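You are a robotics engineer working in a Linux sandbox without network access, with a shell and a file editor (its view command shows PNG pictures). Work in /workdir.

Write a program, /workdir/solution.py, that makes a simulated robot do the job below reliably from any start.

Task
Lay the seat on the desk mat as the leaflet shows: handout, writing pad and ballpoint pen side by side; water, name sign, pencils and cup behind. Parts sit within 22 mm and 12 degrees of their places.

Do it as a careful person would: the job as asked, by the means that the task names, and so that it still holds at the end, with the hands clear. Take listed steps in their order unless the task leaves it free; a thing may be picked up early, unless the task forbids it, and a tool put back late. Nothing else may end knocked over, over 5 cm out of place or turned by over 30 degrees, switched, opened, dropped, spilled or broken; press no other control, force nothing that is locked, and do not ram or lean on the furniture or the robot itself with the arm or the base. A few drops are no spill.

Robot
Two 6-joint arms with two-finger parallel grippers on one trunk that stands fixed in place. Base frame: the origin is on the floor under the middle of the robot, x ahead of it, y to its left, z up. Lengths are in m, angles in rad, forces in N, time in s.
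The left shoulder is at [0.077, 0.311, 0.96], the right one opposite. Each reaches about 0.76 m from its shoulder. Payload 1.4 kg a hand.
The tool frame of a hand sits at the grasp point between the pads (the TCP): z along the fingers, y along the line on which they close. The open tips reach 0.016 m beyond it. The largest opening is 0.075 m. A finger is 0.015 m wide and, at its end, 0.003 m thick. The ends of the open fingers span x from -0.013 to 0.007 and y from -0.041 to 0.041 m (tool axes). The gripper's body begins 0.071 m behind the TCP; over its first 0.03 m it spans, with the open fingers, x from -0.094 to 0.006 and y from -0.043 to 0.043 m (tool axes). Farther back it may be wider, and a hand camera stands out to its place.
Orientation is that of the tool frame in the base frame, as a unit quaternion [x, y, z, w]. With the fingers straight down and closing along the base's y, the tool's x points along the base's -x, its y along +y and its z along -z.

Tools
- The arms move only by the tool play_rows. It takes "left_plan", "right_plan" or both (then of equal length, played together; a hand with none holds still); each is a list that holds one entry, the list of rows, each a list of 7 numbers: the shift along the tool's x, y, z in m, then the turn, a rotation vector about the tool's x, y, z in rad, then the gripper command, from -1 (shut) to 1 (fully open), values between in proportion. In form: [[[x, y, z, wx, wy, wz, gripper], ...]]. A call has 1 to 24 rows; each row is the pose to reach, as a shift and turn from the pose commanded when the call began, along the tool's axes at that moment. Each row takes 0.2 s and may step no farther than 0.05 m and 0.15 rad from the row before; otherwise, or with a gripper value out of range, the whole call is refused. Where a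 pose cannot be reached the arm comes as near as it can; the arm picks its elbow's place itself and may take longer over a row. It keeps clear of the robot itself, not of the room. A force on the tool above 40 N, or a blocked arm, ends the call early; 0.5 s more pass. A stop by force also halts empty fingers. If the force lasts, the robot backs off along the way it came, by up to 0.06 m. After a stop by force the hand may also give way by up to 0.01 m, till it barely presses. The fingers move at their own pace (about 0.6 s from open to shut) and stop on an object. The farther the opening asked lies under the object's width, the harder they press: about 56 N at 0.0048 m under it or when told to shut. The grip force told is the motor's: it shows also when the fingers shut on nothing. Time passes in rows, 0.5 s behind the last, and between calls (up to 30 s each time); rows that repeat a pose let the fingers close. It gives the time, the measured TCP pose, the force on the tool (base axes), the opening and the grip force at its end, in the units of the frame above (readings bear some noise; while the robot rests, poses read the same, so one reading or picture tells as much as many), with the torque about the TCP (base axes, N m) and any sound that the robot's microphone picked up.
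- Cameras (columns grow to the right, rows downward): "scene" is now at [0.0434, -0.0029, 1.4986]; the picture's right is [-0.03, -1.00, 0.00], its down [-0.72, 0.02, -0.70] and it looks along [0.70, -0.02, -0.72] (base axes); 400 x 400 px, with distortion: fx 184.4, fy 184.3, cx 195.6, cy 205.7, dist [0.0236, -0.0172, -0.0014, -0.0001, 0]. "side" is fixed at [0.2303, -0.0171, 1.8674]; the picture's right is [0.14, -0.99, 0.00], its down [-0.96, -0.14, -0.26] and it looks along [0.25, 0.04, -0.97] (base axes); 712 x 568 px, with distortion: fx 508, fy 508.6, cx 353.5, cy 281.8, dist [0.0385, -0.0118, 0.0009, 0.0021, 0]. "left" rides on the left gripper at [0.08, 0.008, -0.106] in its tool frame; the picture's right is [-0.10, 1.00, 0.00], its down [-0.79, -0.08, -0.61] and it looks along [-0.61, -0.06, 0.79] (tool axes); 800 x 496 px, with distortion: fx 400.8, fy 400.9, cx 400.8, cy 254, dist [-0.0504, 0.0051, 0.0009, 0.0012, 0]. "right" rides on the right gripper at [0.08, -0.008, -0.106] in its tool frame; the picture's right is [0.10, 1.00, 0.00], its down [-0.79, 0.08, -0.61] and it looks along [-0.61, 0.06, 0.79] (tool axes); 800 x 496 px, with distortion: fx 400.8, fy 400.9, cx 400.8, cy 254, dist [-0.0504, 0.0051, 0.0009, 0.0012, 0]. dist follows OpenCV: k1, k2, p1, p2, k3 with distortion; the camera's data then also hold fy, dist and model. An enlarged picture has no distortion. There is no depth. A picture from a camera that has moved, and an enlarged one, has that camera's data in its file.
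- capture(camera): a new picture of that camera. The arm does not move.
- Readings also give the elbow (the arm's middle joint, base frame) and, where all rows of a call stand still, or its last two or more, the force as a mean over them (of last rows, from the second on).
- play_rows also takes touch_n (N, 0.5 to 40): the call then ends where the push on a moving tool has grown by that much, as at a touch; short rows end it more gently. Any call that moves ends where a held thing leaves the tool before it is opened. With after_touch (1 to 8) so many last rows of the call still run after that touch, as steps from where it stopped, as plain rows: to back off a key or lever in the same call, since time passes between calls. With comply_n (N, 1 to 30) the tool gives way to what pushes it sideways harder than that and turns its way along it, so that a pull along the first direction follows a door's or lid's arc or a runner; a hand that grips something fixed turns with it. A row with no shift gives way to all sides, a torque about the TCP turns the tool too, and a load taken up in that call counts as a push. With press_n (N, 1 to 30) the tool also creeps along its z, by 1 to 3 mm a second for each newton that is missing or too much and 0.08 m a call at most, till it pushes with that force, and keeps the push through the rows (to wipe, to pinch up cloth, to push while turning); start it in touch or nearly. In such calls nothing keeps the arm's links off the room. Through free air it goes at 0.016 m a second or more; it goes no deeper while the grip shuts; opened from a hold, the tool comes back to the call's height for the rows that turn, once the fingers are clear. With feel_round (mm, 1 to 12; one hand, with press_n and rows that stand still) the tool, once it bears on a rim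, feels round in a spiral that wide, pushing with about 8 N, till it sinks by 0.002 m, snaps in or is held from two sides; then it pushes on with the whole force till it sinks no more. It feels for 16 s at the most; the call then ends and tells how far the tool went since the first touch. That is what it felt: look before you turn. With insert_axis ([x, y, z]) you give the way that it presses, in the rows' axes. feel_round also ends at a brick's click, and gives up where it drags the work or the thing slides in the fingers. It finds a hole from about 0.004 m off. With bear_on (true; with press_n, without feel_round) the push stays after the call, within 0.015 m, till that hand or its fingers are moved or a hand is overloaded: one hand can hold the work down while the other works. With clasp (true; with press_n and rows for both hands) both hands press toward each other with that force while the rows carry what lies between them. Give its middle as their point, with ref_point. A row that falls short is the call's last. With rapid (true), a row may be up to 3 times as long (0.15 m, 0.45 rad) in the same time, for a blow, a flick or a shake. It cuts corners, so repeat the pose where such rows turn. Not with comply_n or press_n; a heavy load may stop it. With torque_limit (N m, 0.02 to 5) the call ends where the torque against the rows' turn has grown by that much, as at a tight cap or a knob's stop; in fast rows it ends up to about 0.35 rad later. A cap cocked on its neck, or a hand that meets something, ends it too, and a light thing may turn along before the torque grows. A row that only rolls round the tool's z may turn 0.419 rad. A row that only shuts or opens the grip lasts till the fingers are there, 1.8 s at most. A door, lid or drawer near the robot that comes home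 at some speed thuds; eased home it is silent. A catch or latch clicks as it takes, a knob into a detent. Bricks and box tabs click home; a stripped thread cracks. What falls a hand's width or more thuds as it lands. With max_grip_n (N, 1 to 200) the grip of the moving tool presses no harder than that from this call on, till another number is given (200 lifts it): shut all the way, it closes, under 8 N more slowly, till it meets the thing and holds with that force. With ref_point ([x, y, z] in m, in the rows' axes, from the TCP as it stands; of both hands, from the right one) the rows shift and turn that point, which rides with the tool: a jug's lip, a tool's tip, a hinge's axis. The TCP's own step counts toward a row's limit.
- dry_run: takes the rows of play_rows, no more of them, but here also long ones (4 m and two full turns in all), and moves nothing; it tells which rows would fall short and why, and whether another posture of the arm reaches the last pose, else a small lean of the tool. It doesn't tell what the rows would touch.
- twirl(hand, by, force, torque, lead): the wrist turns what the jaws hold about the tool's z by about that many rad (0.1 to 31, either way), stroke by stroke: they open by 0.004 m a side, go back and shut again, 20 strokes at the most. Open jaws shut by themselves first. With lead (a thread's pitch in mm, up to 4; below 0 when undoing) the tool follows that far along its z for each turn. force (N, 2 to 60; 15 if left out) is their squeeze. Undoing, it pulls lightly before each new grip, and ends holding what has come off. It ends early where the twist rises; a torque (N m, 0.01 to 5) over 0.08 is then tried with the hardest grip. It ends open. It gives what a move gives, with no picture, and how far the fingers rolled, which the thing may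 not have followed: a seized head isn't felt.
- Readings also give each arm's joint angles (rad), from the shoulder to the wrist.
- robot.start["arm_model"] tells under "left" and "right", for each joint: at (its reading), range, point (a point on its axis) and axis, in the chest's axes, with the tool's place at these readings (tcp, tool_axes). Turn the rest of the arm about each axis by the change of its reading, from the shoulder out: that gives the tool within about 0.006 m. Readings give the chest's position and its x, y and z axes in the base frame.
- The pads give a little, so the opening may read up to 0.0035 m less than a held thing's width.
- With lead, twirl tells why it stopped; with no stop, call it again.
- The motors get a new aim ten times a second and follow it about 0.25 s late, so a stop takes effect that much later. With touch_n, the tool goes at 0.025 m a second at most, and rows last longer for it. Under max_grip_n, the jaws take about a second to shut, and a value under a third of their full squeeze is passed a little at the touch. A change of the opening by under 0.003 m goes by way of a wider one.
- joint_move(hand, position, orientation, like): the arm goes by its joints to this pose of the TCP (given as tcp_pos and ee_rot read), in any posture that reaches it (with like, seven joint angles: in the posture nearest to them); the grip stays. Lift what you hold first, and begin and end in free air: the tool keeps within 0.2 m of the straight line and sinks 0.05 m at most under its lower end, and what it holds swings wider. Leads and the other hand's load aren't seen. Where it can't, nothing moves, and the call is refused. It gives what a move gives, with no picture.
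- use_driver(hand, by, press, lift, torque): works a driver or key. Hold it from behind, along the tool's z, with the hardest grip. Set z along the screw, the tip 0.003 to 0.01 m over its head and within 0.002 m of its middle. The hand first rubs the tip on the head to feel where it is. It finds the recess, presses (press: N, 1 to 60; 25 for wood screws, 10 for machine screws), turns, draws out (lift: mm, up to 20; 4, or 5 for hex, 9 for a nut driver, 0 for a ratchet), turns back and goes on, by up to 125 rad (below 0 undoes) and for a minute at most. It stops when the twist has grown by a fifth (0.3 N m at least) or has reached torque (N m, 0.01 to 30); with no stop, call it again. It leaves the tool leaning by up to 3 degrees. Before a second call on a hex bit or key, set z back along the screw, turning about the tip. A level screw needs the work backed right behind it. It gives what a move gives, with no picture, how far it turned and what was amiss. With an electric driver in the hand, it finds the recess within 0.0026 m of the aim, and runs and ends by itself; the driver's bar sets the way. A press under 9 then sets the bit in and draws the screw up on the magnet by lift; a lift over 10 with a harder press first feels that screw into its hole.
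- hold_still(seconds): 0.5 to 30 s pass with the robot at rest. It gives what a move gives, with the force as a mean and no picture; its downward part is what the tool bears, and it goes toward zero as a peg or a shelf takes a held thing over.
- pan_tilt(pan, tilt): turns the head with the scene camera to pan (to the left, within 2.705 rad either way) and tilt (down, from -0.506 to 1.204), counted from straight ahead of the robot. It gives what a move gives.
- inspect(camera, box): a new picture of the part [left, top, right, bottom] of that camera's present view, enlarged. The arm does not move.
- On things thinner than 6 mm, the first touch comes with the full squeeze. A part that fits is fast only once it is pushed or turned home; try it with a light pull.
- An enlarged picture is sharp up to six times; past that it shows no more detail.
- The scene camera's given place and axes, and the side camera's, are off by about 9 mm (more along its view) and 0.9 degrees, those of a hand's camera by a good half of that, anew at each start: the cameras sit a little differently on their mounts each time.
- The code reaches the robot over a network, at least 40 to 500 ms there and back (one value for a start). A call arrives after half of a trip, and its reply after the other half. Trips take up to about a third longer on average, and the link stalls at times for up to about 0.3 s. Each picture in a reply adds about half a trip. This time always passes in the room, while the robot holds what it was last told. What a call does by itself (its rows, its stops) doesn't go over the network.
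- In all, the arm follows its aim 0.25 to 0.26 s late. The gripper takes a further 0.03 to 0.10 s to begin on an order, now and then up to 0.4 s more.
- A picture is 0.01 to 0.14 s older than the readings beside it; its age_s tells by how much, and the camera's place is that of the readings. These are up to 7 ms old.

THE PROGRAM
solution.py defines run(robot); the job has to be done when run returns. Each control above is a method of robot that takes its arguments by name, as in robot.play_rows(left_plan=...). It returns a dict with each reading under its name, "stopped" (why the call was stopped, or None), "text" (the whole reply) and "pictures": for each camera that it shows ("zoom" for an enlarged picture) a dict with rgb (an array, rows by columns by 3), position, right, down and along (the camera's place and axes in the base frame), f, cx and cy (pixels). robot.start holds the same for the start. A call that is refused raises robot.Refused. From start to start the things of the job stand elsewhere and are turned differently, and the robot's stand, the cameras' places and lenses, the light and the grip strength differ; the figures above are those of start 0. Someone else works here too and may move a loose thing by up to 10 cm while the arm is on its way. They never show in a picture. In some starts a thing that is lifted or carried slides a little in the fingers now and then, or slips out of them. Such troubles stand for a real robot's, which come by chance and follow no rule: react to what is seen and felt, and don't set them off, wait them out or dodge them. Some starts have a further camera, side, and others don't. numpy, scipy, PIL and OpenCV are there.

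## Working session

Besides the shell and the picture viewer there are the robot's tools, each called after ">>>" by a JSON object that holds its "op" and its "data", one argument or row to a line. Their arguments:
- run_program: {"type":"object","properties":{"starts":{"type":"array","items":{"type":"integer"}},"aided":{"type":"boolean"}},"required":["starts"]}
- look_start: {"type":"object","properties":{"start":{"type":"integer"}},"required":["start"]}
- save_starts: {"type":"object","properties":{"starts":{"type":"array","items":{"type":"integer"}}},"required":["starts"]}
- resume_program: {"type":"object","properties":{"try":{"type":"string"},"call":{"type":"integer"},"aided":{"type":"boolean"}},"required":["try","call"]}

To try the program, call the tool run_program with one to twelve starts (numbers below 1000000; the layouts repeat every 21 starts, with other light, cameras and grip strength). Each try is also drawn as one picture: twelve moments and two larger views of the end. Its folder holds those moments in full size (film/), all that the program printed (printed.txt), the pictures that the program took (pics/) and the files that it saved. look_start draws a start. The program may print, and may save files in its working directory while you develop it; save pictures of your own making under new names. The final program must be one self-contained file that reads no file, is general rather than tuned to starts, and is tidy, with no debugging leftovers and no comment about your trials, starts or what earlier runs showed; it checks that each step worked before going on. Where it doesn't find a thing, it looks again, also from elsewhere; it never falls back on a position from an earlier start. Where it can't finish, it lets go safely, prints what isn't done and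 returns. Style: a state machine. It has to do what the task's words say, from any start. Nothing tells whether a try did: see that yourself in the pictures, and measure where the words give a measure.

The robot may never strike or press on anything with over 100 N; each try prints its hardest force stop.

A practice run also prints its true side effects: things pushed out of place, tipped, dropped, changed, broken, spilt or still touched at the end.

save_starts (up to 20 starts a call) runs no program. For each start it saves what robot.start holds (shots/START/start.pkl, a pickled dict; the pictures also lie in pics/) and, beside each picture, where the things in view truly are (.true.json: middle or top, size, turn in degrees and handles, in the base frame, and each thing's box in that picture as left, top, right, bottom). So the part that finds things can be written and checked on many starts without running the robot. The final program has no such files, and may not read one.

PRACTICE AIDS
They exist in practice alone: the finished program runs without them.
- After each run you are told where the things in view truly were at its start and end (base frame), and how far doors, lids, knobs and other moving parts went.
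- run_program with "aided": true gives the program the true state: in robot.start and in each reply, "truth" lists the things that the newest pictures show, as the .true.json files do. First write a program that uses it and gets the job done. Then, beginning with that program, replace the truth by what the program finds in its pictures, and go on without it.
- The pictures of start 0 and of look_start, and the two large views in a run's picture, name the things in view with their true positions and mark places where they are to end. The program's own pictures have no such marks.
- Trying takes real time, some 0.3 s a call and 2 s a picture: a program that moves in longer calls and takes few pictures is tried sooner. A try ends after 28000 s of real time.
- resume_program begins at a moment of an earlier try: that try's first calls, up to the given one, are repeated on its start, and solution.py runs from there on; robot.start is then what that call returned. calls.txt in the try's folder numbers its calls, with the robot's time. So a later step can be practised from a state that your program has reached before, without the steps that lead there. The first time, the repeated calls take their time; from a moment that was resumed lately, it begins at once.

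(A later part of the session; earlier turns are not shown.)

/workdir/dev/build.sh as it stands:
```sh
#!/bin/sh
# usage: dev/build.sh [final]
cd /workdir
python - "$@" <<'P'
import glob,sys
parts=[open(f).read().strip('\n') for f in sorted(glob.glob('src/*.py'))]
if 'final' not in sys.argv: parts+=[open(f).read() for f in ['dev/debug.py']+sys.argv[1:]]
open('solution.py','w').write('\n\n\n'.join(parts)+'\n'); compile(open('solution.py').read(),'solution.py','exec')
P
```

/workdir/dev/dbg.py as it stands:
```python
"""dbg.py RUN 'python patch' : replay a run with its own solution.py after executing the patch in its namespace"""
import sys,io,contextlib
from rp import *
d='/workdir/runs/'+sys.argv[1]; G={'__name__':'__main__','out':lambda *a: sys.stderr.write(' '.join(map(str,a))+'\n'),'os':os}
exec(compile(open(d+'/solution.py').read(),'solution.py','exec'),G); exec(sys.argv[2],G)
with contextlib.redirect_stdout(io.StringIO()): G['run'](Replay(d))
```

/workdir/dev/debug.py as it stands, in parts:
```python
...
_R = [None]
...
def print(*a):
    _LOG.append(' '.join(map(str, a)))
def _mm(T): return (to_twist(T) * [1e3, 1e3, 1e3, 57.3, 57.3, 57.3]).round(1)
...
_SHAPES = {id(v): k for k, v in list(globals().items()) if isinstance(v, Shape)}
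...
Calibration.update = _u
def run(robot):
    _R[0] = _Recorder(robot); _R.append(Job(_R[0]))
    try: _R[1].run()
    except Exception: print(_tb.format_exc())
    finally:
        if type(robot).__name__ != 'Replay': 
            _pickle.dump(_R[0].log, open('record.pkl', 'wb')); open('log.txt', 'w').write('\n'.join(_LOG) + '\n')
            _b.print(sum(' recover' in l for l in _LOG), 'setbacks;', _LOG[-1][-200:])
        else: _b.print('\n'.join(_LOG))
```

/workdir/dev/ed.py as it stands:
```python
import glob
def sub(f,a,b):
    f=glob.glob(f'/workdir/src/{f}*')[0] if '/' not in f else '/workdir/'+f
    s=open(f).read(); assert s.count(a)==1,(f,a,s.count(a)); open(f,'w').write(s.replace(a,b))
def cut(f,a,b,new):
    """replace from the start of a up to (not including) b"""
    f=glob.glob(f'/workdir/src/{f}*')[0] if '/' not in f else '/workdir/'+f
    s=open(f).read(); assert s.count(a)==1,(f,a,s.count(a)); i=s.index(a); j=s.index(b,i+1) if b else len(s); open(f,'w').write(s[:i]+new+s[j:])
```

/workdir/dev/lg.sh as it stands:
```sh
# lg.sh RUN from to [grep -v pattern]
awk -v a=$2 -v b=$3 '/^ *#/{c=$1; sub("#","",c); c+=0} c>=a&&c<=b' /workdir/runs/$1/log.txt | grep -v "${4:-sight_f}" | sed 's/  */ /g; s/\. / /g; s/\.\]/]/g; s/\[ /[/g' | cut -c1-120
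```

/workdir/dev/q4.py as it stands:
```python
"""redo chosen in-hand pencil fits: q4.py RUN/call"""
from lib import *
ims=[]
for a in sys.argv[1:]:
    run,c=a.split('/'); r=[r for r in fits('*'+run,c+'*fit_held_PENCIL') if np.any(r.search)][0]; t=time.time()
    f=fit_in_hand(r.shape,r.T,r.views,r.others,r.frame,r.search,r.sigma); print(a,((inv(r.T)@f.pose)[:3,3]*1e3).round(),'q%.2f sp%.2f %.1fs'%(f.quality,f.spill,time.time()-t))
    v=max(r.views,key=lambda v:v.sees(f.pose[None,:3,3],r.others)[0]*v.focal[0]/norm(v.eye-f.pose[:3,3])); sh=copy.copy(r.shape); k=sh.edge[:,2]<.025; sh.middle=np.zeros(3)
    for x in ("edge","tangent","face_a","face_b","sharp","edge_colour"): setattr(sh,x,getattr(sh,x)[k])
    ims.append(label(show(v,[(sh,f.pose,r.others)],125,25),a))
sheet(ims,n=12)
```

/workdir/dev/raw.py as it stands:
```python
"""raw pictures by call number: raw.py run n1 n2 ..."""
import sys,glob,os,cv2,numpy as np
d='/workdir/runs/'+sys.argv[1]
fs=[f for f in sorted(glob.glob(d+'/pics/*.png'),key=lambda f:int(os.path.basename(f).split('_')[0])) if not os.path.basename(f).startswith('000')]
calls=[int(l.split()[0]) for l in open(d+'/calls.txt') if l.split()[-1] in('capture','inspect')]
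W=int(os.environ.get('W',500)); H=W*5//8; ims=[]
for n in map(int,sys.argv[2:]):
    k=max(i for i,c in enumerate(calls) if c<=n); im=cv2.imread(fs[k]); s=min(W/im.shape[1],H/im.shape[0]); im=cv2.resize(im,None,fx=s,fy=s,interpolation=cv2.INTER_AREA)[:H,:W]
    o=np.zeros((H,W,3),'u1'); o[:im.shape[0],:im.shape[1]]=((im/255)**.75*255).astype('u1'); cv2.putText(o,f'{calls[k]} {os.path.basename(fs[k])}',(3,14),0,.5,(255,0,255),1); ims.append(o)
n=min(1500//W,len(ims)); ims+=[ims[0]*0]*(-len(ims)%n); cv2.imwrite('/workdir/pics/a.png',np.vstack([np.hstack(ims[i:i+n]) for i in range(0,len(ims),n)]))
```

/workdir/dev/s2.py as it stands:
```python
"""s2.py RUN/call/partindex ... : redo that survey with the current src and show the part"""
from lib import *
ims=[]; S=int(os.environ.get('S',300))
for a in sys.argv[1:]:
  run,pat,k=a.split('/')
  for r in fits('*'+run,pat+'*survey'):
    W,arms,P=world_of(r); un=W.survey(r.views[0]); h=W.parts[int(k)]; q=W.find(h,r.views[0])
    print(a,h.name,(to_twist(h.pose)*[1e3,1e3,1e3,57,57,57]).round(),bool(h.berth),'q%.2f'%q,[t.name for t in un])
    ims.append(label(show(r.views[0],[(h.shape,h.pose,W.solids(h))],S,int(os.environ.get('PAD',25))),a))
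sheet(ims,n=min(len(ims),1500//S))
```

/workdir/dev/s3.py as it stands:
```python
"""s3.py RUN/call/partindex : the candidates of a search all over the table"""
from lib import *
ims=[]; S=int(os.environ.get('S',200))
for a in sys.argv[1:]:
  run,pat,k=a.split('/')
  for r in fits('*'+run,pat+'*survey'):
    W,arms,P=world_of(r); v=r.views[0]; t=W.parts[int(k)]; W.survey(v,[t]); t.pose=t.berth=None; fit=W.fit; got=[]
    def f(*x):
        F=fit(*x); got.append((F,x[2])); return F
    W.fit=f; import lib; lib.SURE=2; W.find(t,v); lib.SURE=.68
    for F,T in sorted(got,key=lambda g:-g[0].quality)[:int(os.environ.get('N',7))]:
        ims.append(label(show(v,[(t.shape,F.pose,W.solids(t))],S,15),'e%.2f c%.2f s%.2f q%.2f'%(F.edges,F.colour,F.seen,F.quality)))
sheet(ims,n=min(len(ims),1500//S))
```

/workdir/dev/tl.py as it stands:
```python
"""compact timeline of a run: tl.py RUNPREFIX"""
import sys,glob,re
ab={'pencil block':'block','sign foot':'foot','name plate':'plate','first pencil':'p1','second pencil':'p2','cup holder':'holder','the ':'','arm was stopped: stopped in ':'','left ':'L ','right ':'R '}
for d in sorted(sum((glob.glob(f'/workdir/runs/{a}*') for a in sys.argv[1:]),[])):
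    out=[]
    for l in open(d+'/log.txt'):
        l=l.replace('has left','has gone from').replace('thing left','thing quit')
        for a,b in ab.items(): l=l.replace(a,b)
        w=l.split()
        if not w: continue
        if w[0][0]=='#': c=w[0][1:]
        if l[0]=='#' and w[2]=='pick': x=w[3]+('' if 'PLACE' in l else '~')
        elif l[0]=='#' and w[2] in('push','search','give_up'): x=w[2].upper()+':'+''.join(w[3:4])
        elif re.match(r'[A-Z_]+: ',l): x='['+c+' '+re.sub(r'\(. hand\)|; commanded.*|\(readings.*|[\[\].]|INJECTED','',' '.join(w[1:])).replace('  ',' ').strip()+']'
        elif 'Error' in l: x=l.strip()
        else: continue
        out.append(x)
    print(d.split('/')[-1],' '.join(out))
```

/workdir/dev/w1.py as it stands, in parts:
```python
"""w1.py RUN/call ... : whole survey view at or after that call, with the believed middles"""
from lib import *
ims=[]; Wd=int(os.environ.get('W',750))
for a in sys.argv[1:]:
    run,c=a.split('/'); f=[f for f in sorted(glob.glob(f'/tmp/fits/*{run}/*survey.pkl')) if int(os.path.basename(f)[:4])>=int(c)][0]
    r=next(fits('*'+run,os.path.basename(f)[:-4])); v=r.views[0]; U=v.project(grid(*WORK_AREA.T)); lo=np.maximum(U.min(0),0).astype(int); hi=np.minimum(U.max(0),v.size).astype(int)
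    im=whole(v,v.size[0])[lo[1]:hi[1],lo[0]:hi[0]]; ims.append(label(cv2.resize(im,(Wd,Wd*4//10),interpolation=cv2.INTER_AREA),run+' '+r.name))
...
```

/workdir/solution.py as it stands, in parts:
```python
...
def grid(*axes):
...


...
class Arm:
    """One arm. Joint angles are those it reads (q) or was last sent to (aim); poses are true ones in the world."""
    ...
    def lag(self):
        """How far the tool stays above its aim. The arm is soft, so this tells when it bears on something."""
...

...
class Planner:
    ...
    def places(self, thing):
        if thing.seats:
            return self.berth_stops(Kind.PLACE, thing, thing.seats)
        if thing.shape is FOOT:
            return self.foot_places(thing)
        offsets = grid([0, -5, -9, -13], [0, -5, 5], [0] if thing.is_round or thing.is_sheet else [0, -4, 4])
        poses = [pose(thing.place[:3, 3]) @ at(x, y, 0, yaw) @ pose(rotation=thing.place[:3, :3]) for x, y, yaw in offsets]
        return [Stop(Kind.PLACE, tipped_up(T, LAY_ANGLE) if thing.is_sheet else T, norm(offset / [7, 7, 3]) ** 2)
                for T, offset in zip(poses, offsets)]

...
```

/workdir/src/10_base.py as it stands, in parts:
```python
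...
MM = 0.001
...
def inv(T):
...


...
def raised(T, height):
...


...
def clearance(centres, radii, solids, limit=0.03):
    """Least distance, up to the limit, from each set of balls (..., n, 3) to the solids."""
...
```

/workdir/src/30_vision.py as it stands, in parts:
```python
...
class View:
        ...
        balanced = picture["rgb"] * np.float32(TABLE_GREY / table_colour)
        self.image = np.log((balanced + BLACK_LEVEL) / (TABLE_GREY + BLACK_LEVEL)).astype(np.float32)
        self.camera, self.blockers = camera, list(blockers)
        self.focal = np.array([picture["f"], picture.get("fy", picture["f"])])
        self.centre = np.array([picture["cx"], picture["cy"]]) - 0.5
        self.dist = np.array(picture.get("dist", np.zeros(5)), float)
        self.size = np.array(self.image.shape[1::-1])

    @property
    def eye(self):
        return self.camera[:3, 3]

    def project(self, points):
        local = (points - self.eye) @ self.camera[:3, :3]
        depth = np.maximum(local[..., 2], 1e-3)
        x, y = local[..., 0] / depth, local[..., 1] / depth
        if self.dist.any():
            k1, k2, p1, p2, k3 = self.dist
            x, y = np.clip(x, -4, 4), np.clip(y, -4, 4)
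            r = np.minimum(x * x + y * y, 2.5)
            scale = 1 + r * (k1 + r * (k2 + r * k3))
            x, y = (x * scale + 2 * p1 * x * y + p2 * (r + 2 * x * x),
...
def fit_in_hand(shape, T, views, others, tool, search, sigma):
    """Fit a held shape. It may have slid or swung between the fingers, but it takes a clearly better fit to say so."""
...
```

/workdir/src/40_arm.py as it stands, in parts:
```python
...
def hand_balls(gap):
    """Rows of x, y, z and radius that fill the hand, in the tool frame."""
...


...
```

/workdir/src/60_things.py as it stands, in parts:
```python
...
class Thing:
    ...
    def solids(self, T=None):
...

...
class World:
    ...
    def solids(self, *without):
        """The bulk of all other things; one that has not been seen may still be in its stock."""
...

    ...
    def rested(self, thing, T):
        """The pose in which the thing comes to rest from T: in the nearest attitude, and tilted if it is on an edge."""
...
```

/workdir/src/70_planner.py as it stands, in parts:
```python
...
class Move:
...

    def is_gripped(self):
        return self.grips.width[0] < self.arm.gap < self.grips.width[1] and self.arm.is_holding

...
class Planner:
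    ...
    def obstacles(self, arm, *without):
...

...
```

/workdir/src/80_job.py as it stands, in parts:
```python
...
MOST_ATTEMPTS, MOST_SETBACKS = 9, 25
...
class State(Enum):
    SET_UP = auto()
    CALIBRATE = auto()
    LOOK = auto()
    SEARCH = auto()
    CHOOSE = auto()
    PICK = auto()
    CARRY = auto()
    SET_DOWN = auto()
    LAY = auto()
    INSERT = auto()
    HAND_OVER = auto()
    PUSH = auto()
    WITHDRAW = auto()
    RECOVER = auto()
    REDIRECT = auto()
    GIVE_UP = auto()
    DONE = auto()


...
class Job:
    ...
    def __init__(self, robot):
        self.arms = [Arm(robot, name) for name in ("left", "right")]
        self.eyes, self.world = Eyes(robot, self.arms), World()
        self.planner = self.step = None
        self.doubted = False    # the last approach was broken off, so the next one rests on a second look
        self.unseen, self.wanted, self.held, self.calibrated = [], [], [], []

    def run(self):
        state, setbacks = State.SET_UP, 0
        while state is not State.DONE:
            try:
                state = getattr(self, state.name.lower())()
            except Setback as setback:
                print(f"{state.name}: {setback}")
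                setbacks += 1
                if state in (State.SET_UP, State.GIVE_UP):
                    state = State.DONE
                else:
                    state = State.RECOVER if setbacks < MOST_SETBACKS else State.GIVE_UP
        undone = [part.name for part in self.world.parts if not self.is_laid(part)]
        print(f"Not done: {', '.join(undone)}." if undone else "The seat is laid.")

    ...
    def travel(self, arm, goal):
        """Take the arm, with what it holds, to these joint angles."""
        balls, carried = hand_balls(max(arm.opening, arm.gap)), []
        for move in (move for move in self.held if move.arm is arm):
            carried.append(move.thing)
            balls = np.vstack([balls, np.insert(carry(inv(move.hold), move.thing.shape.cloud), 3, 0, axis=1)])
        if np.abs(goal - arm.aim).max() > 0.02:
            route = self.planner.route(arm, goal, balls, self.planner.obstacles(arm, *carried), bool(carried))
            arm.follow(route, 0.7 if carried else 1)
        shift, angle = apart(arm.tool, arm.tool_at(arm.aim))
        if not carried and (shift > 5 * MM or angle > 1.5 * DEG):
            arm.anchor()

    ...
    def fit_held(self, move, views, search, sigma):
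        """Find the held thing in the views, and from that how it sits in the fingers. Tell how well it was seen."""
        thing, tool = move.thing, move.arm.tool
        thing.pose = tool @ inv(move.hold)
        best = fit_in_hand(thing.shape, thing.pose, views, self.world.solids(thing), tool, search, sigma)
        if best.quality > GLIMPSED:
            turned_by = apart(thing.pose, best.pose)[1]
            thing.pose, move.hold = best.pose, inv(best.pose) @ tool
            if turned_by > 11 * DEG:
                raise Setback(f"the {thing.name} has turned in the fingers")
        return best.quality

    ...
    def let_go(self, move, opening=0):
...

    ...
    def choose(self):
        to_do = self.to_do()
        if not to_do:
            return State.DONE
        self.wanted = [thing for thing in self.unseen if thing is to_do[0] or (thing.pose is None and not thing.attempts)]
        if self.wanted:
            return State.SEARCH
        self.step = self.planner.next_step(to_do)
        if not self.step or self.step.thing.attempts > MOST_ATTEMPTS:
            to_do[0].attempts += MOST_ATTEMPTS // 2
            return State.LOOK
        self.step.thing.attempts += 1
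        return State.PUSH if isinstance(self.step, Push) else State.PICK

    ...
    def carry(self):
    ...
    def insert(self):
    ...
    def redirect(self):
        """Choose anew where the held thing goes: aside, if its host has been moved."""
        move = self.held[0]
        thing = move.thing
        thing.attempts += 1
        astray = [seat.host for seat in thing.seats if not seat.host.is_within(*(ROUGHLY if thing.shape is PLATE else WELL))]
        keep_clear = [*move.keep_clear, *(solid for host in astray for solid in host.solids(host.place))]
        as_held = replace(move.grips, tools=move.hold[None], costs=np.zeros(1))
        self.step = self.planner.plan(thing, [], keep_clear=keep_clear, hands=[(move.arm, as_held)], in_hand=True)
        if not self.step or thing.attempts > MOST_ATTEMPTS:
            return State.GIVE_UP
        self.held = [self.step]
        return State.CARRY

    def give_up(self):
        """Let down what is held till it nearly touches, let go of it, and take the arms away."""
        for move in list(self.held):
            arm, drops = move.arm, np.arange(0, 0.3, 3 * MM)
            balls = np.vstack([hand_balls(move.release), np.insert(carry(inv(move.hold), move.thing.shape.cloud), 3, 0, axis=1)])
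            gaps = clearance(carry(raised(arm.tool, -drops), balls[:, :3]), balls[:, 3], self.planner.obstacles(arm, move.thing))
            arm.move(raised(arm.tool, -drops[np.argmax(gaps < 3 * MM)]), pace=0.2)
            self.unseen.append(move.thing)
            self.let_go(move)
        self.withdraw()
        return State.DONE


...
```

View /workdir/pics/a.png

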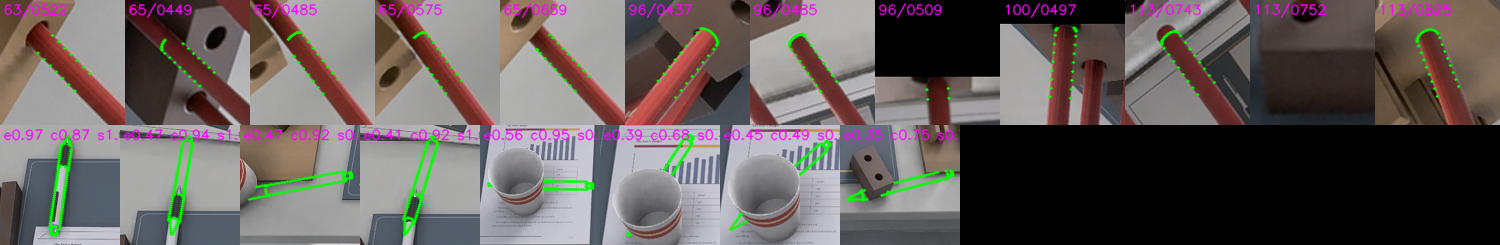

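```bash
cd /workdir && python - <<'E'
import sys; sys.path.insert(0,'dev')
from ed import *
sub('80','''        best = fit_in_hand(thing.shape, thing.pose, views, self.world.solids(thing), tool, search, sigma)
''','''        others = self.world.solids(thing, move.end.berth and move.end.berth.host)
        best = fit_in_hand(thing.shape, thing.pose, views, others, tool, search, sigma)
''')
sub('80','    GIVE_UP = auto()','    LET_DOWN = auto()')
cut('80','''        state, setbacks = State.SET_UP, 0''','''        undone = [''','''        state = State.SET_UP
        while state is not State.DONE:
            try:
                state = getattr(self, state.name.lower())()
            except Setback as setback:
                print(f"{state.name}: {setback}")
                self.setbacks += 1
                state = State.RECOVER if self.planner and self.setbacks < MOST_SETBACKS + 4 else State.DONE
''')
sub('80','''        self.planner = self.step = None
''','''        self.planner = self.step = None
        self.setbacks = 0
''')
sub('80','''        if not to_do:
            return State.DONE''','''        if not to_do or self.setbacks >= MOST_SETBACKS:
            return State.DONE''')
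sub('80','''        if not self.step or thing.attempts > MOST_ATTEMPTS:
            return State.GIVE_UP''','''        if not self.step or thing.attempts > MOST_ATTEMPTS or self.setbacks >= MOST_SETBACKS:
            return State.LET_DOWN''')
cut('80','    def give_up(self):','def run(robot)','''    def let_down(self):
        """Lower a thing that cannot be taken anywhere till it nearly touches, and let go of it."""
        move = self.held[0]
        arm, thing, drops = move.arm, move.thing, np.arange(0, 0.3, 3 * MM)
        balls = np.vstack([hand_balls(move.release), move.load])
        gaps = clearance(carry(raised(arm.tool, -drops), balls[:, :3]), balls[:, 3], self.planner.obstacles(arm, thing))
        arm.move(raised(arm.tool, -drops[np.argmax(gaps < 3 * MM)]), pace=0.2, slack=0.1)
        thing.pose, thing.set_down = self.world.rested(thing, arm.tool @ inv(move.hold)), False
        self.let_go(move)
        return State.WITHDRAW


''')
sub('80','''np.vstack([balls, np.insert(carry(inv(move.hold), move.thing.shape.cloud), 3, 0, axis=1)])''','''np.vstack([balls, move.load])''')
sub('70','''    def is_gripped(self):''','''    @property
    def load(self):
        """The thing as balls of no size, in the tool frame."""
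        return np.insert(carry(inv(self.hold), self.thing.shape.cloud), 3, 0, axis=1)

    def is_gripped(self):''')
E
grep -n "give_up\|fit_held\|fit_shape" dev/debug.py dev/rp.py dev/tl.py; sh dev/lg.sh 017_start105 280 330 | cut -c1-140; W=370 python dev/raw.py 017_start105 284 303 305 322
```

```text
dev/debug.py:43:_fit_shape = fit_shape
dev/debug.py:46:def fit_shape(shape, T, views, others, frame, search, sigma):
dev/debug.py:47:    fit = _fit_shape(shape, T, views, others, frame, search, sigma)
dev/tl.py:13:        elif l[0]=='#' and w[2] in('push','search','give_up'): x=w[2].upper()+':'+''.join(w[3:4])
 #281 sight HANDOUT 89/91/47 -3 7 0 0 0 0
#286 t447 carry gap 3.6
CARRY: INJECTED handout at [-35 111 67] t25
#288 t455 recover 
#303 t462 redirect 
#303 t462 carry gap 3.7
 #305 fit_held HANDOUT 33/71/94 0 0 0 0 0 0
 #305 fit_held HANDOUT 98/88/95 -2 0 12 0 -12 0
CARRY: the handout has turned in the fingers
#305 t470 recover 
#320 t478 redirect 
#320 t478 give_up 
Not done: handout, pad, pen, sign foot, name plate, bottle, pencil block, first pencil, second pencil, cup holder, cup.
```

```bash
cd /workdir && W=750 python dev/w1.py 105/290 105/310
```

```text
(no output)
```

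View /workdir/pics/a.png

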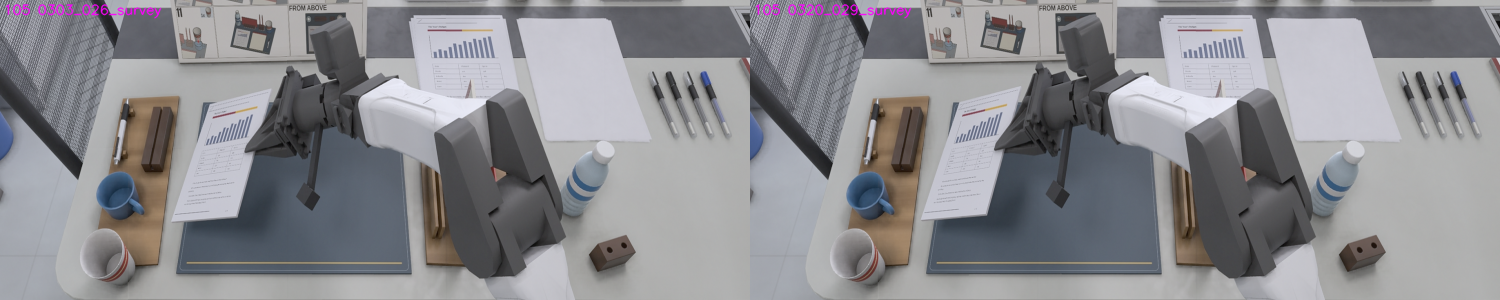

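```bash
cd /workdir && grep -n "LET_DOWN\|def let_down\|def load\|fit_in_hand\|is_mirage" src/*.py | cut -c1-140 && sh dev/build.sh && sed -n 40,75p dev/debug.py | cut -c1-220; timeout 550 python dev/dbg.py 017_start105 '
_j=WaySearch.judge; _i=WaySearch.__init__
def i(self,planner,thing,stops,hands,loose,in_hand=False,aside=False):
    _i(self,planner,thing,stops,hands,loose,in_hand,aside)
    if in_hand and thing.is_sheet:
        a,g=hands[0]; out("table",self.table.ravel().round(1)); out("q",a.solve_roughly(stops[1].pose@g.tools[0]).round(2),[a.solve_roughly(T).round(2) for T in shedding(stops[1].pose,stops[1].pose@g.tools[0])])
WaySearch.__init__=i
' 2>&1 | tail -8
```

```text
src/30_vision.py:214:def fit_in_hand(shape, T, views, others, tool, search, sigma):
src/60_things.py:241:    def is_mirage(self, thing, T):
src/60_things.py:253:                    if not self.is_mirage(thing, fit.pose)]
src/70_planner.py:54:    def load(self):
src/80_job.py:25:    LET_DOWN = auto()
src/80_job.py:124:        best = fit_in_hand(thing.shape, thing.pose, views, others, tool, search, sigma)
src/80_job.py:380:            return State.LET_DOWN
src/80_job.py:384:    def let_down(self):
    setattr(Job, name, g)
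for _s in State:
    if _s is not State.DONE: _wrap(_s)
_fit_shape = fit_shape
_SHAPES = {id(v): k for k, v in list(globals().items()) if isinstance(v, Shape)}
_HOOK = [None]
def fit_shape(shape, T, views, others, frame, search, sigma):
    fit = _fit_shape(shape, T, views, others, frame, search, sigma)
    who = _tb.extract_stack(limit=2)[0].name
    if who not in ('fit', 'locate_camera'):
        print(f'  #{len(_R[0].log)} {who} {_SHAPES.get(id(shape))} {fit.edges*100:.0f}/{fit.colour*100:.0f}/{fit.seen*100:.0f}', *_mm(inv(frame) @ fit.pose @ inv(T) @ frame).round().astype(int))
        if _HOOK[0]: _HOOK[0](who, shape, T, views, others, frame, search, sigma, fit)
    return fit
_lag = Arm.lag.fget
def _l(self):
    print('   lag', _tb.extract_stack(limit=2)[0].name, *((self.tool - self.tool_at(self.aim))[:3, 3] * 1e3).round(1)); return _lag(self)
Arm.lag = property(_l)
_update = Calibration.update
def _u(self):
    n = _update(self)
    if _tb.extract_stack(limit=2)[0].name == 'is_sound': print('   agree', n, 'of', len(self.sightings), self.arm.offset * 1e3)
    return n
Calibration.update = _u
def run(robot):
    _R[0] = _Recorder(robot); _R.append(Job(_R[0]))
    try: _R[1].run()
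    except Exception: print(_tb.format_exc())
    finally:
        if type(robot).__name__ != 'Replay': 
            _pickle.dump(_R[0].log, open('record.pkl', 'wb')); open('log.txt', 'w').write('\n'.join(_LOG) + '\n')
            _b.print(sum(' recover' in l for l in _LOG), 'setbacks;', _LOG[-1][-200:])
        else: _b.print('\n'.join(_LOG))
table [0.  0.1 0.1 0.1 0.1 0.1 0.1 0.1 0.1 0.1 0.1 0.1 0.1]
q [ 0.5  1.2  1.1 -0.2  0.8  1.1] [array([0.6, 1.2, 0.9, 0.3, 1. , 0.9]), array([0.6, 1.2, 1. , 0.2, 1. , 0.8])]
table [0.  0.3 0.2 0.5 0.2 0.1 0.2 0.1 0.1 0.1 0.1 0.1 0.1]
q [0.5 1.4 0.8 0.2 0.6 0.9] [array([0.6, 1.5, 0.4, 0.7, 0.8, 0.8]), array([0.5, 1.5, 0.4, 0.8, 0.8, 0.7])]
table [0.  0.3 0.2 0.5 0.2 0.1 0.2 0.1 0.1 0.1 0.1 0.1 0.1]
q [0.5 1.4 0.8 0.2 0.6 0.9] [array([0.6, 1.5, 0.4, 0.7, 0.8, 0.8]), array([0.5, 1.5, 0.4, 0.8, 0.8, 0.7])]
```

```bash
cd /workdir && python - <<'E'
import sys; sys.path.insert(0,'dev')
from ed import *
sub('70','''        offsets = grid([0, -5, -9, -13], [0, -5, 5], [0] if thing.is_round or thing.is_sheet else [0, -4, 4])
''','''        yaws = [0] if thing.is_round else [0, -7, 7, -14, 14] if thing.is_sheet else [0, -4, 4]
        offsets = grid([0, -5, -9, -13], [0, -5, 5], yaws)
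''')
cut('dev/debug.py','_fit_shape = fit_shape','_lag = Arm.lag.fget','''_SHAPES = {id(v): k for k, v in list(globals().items()) if isinstance(v, Shape)}
_HOOK = [None]
def _logged(f):
    def _fit(shape, T, views, others, frame, search, sigma):
        fit = f(shape, T, views, others, frame, search, sigma)
        who = _tb.extract_stack(limit=2)[0].name
        if who not in ('fit', 'locate_camera', 'fit_in_hand'):
            print(f'  #{len(_R[0].log)} {who} {_SHAPES.get(id(shape))} {fit.edges*100:.0f}/{fit.colour*100:.0f}/{fit.seen*100:.0f}', *_mm(inv(frame) @ fit.pose @ inv(T) @ frame).round().astype(int))
            if _HOOK[0]: _HOOK[0](who, shape, T, views, others, frame, search, sigma, fit)
        return fit
    return _fit
fit_shape, fit_in_hand = _logged(fit_shape), _logged(fit_in_hand)
''')
sub('dev/tl.py',"'give_up'","'let_down'")
E
sh dev/build.sh && python -m pyflakes solution.py 2>/dev/null | head; python dev/p1.py 3 | cut -c1-300; S=200 python dev/s2.py 115/0022/2 71/0022/2 2>&1 | tail -3; rm -rf /tmp/fits/014*
```

```text
== 3 [0.51 0.03] foot:L ASIDE -7,290 | handout:R | pad:R 0,5 | cup:L ASIDE 0,90 | pen:L 0,5 | foot:L -13,0 y-4 lean13 | cup:R ASIDE -20,-510 | holder:L ASIDE -27,-60 | plate:R lean6 | PUSH foot:L h-0t44 | bottle:L | block:R -13,-5 | pencil:R | pencil2:R | holder:R | cup:R | 14 s
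115/0022/2 pen [ -0. 362.  19.  -1.  90.   1.] True q0.96 []
```

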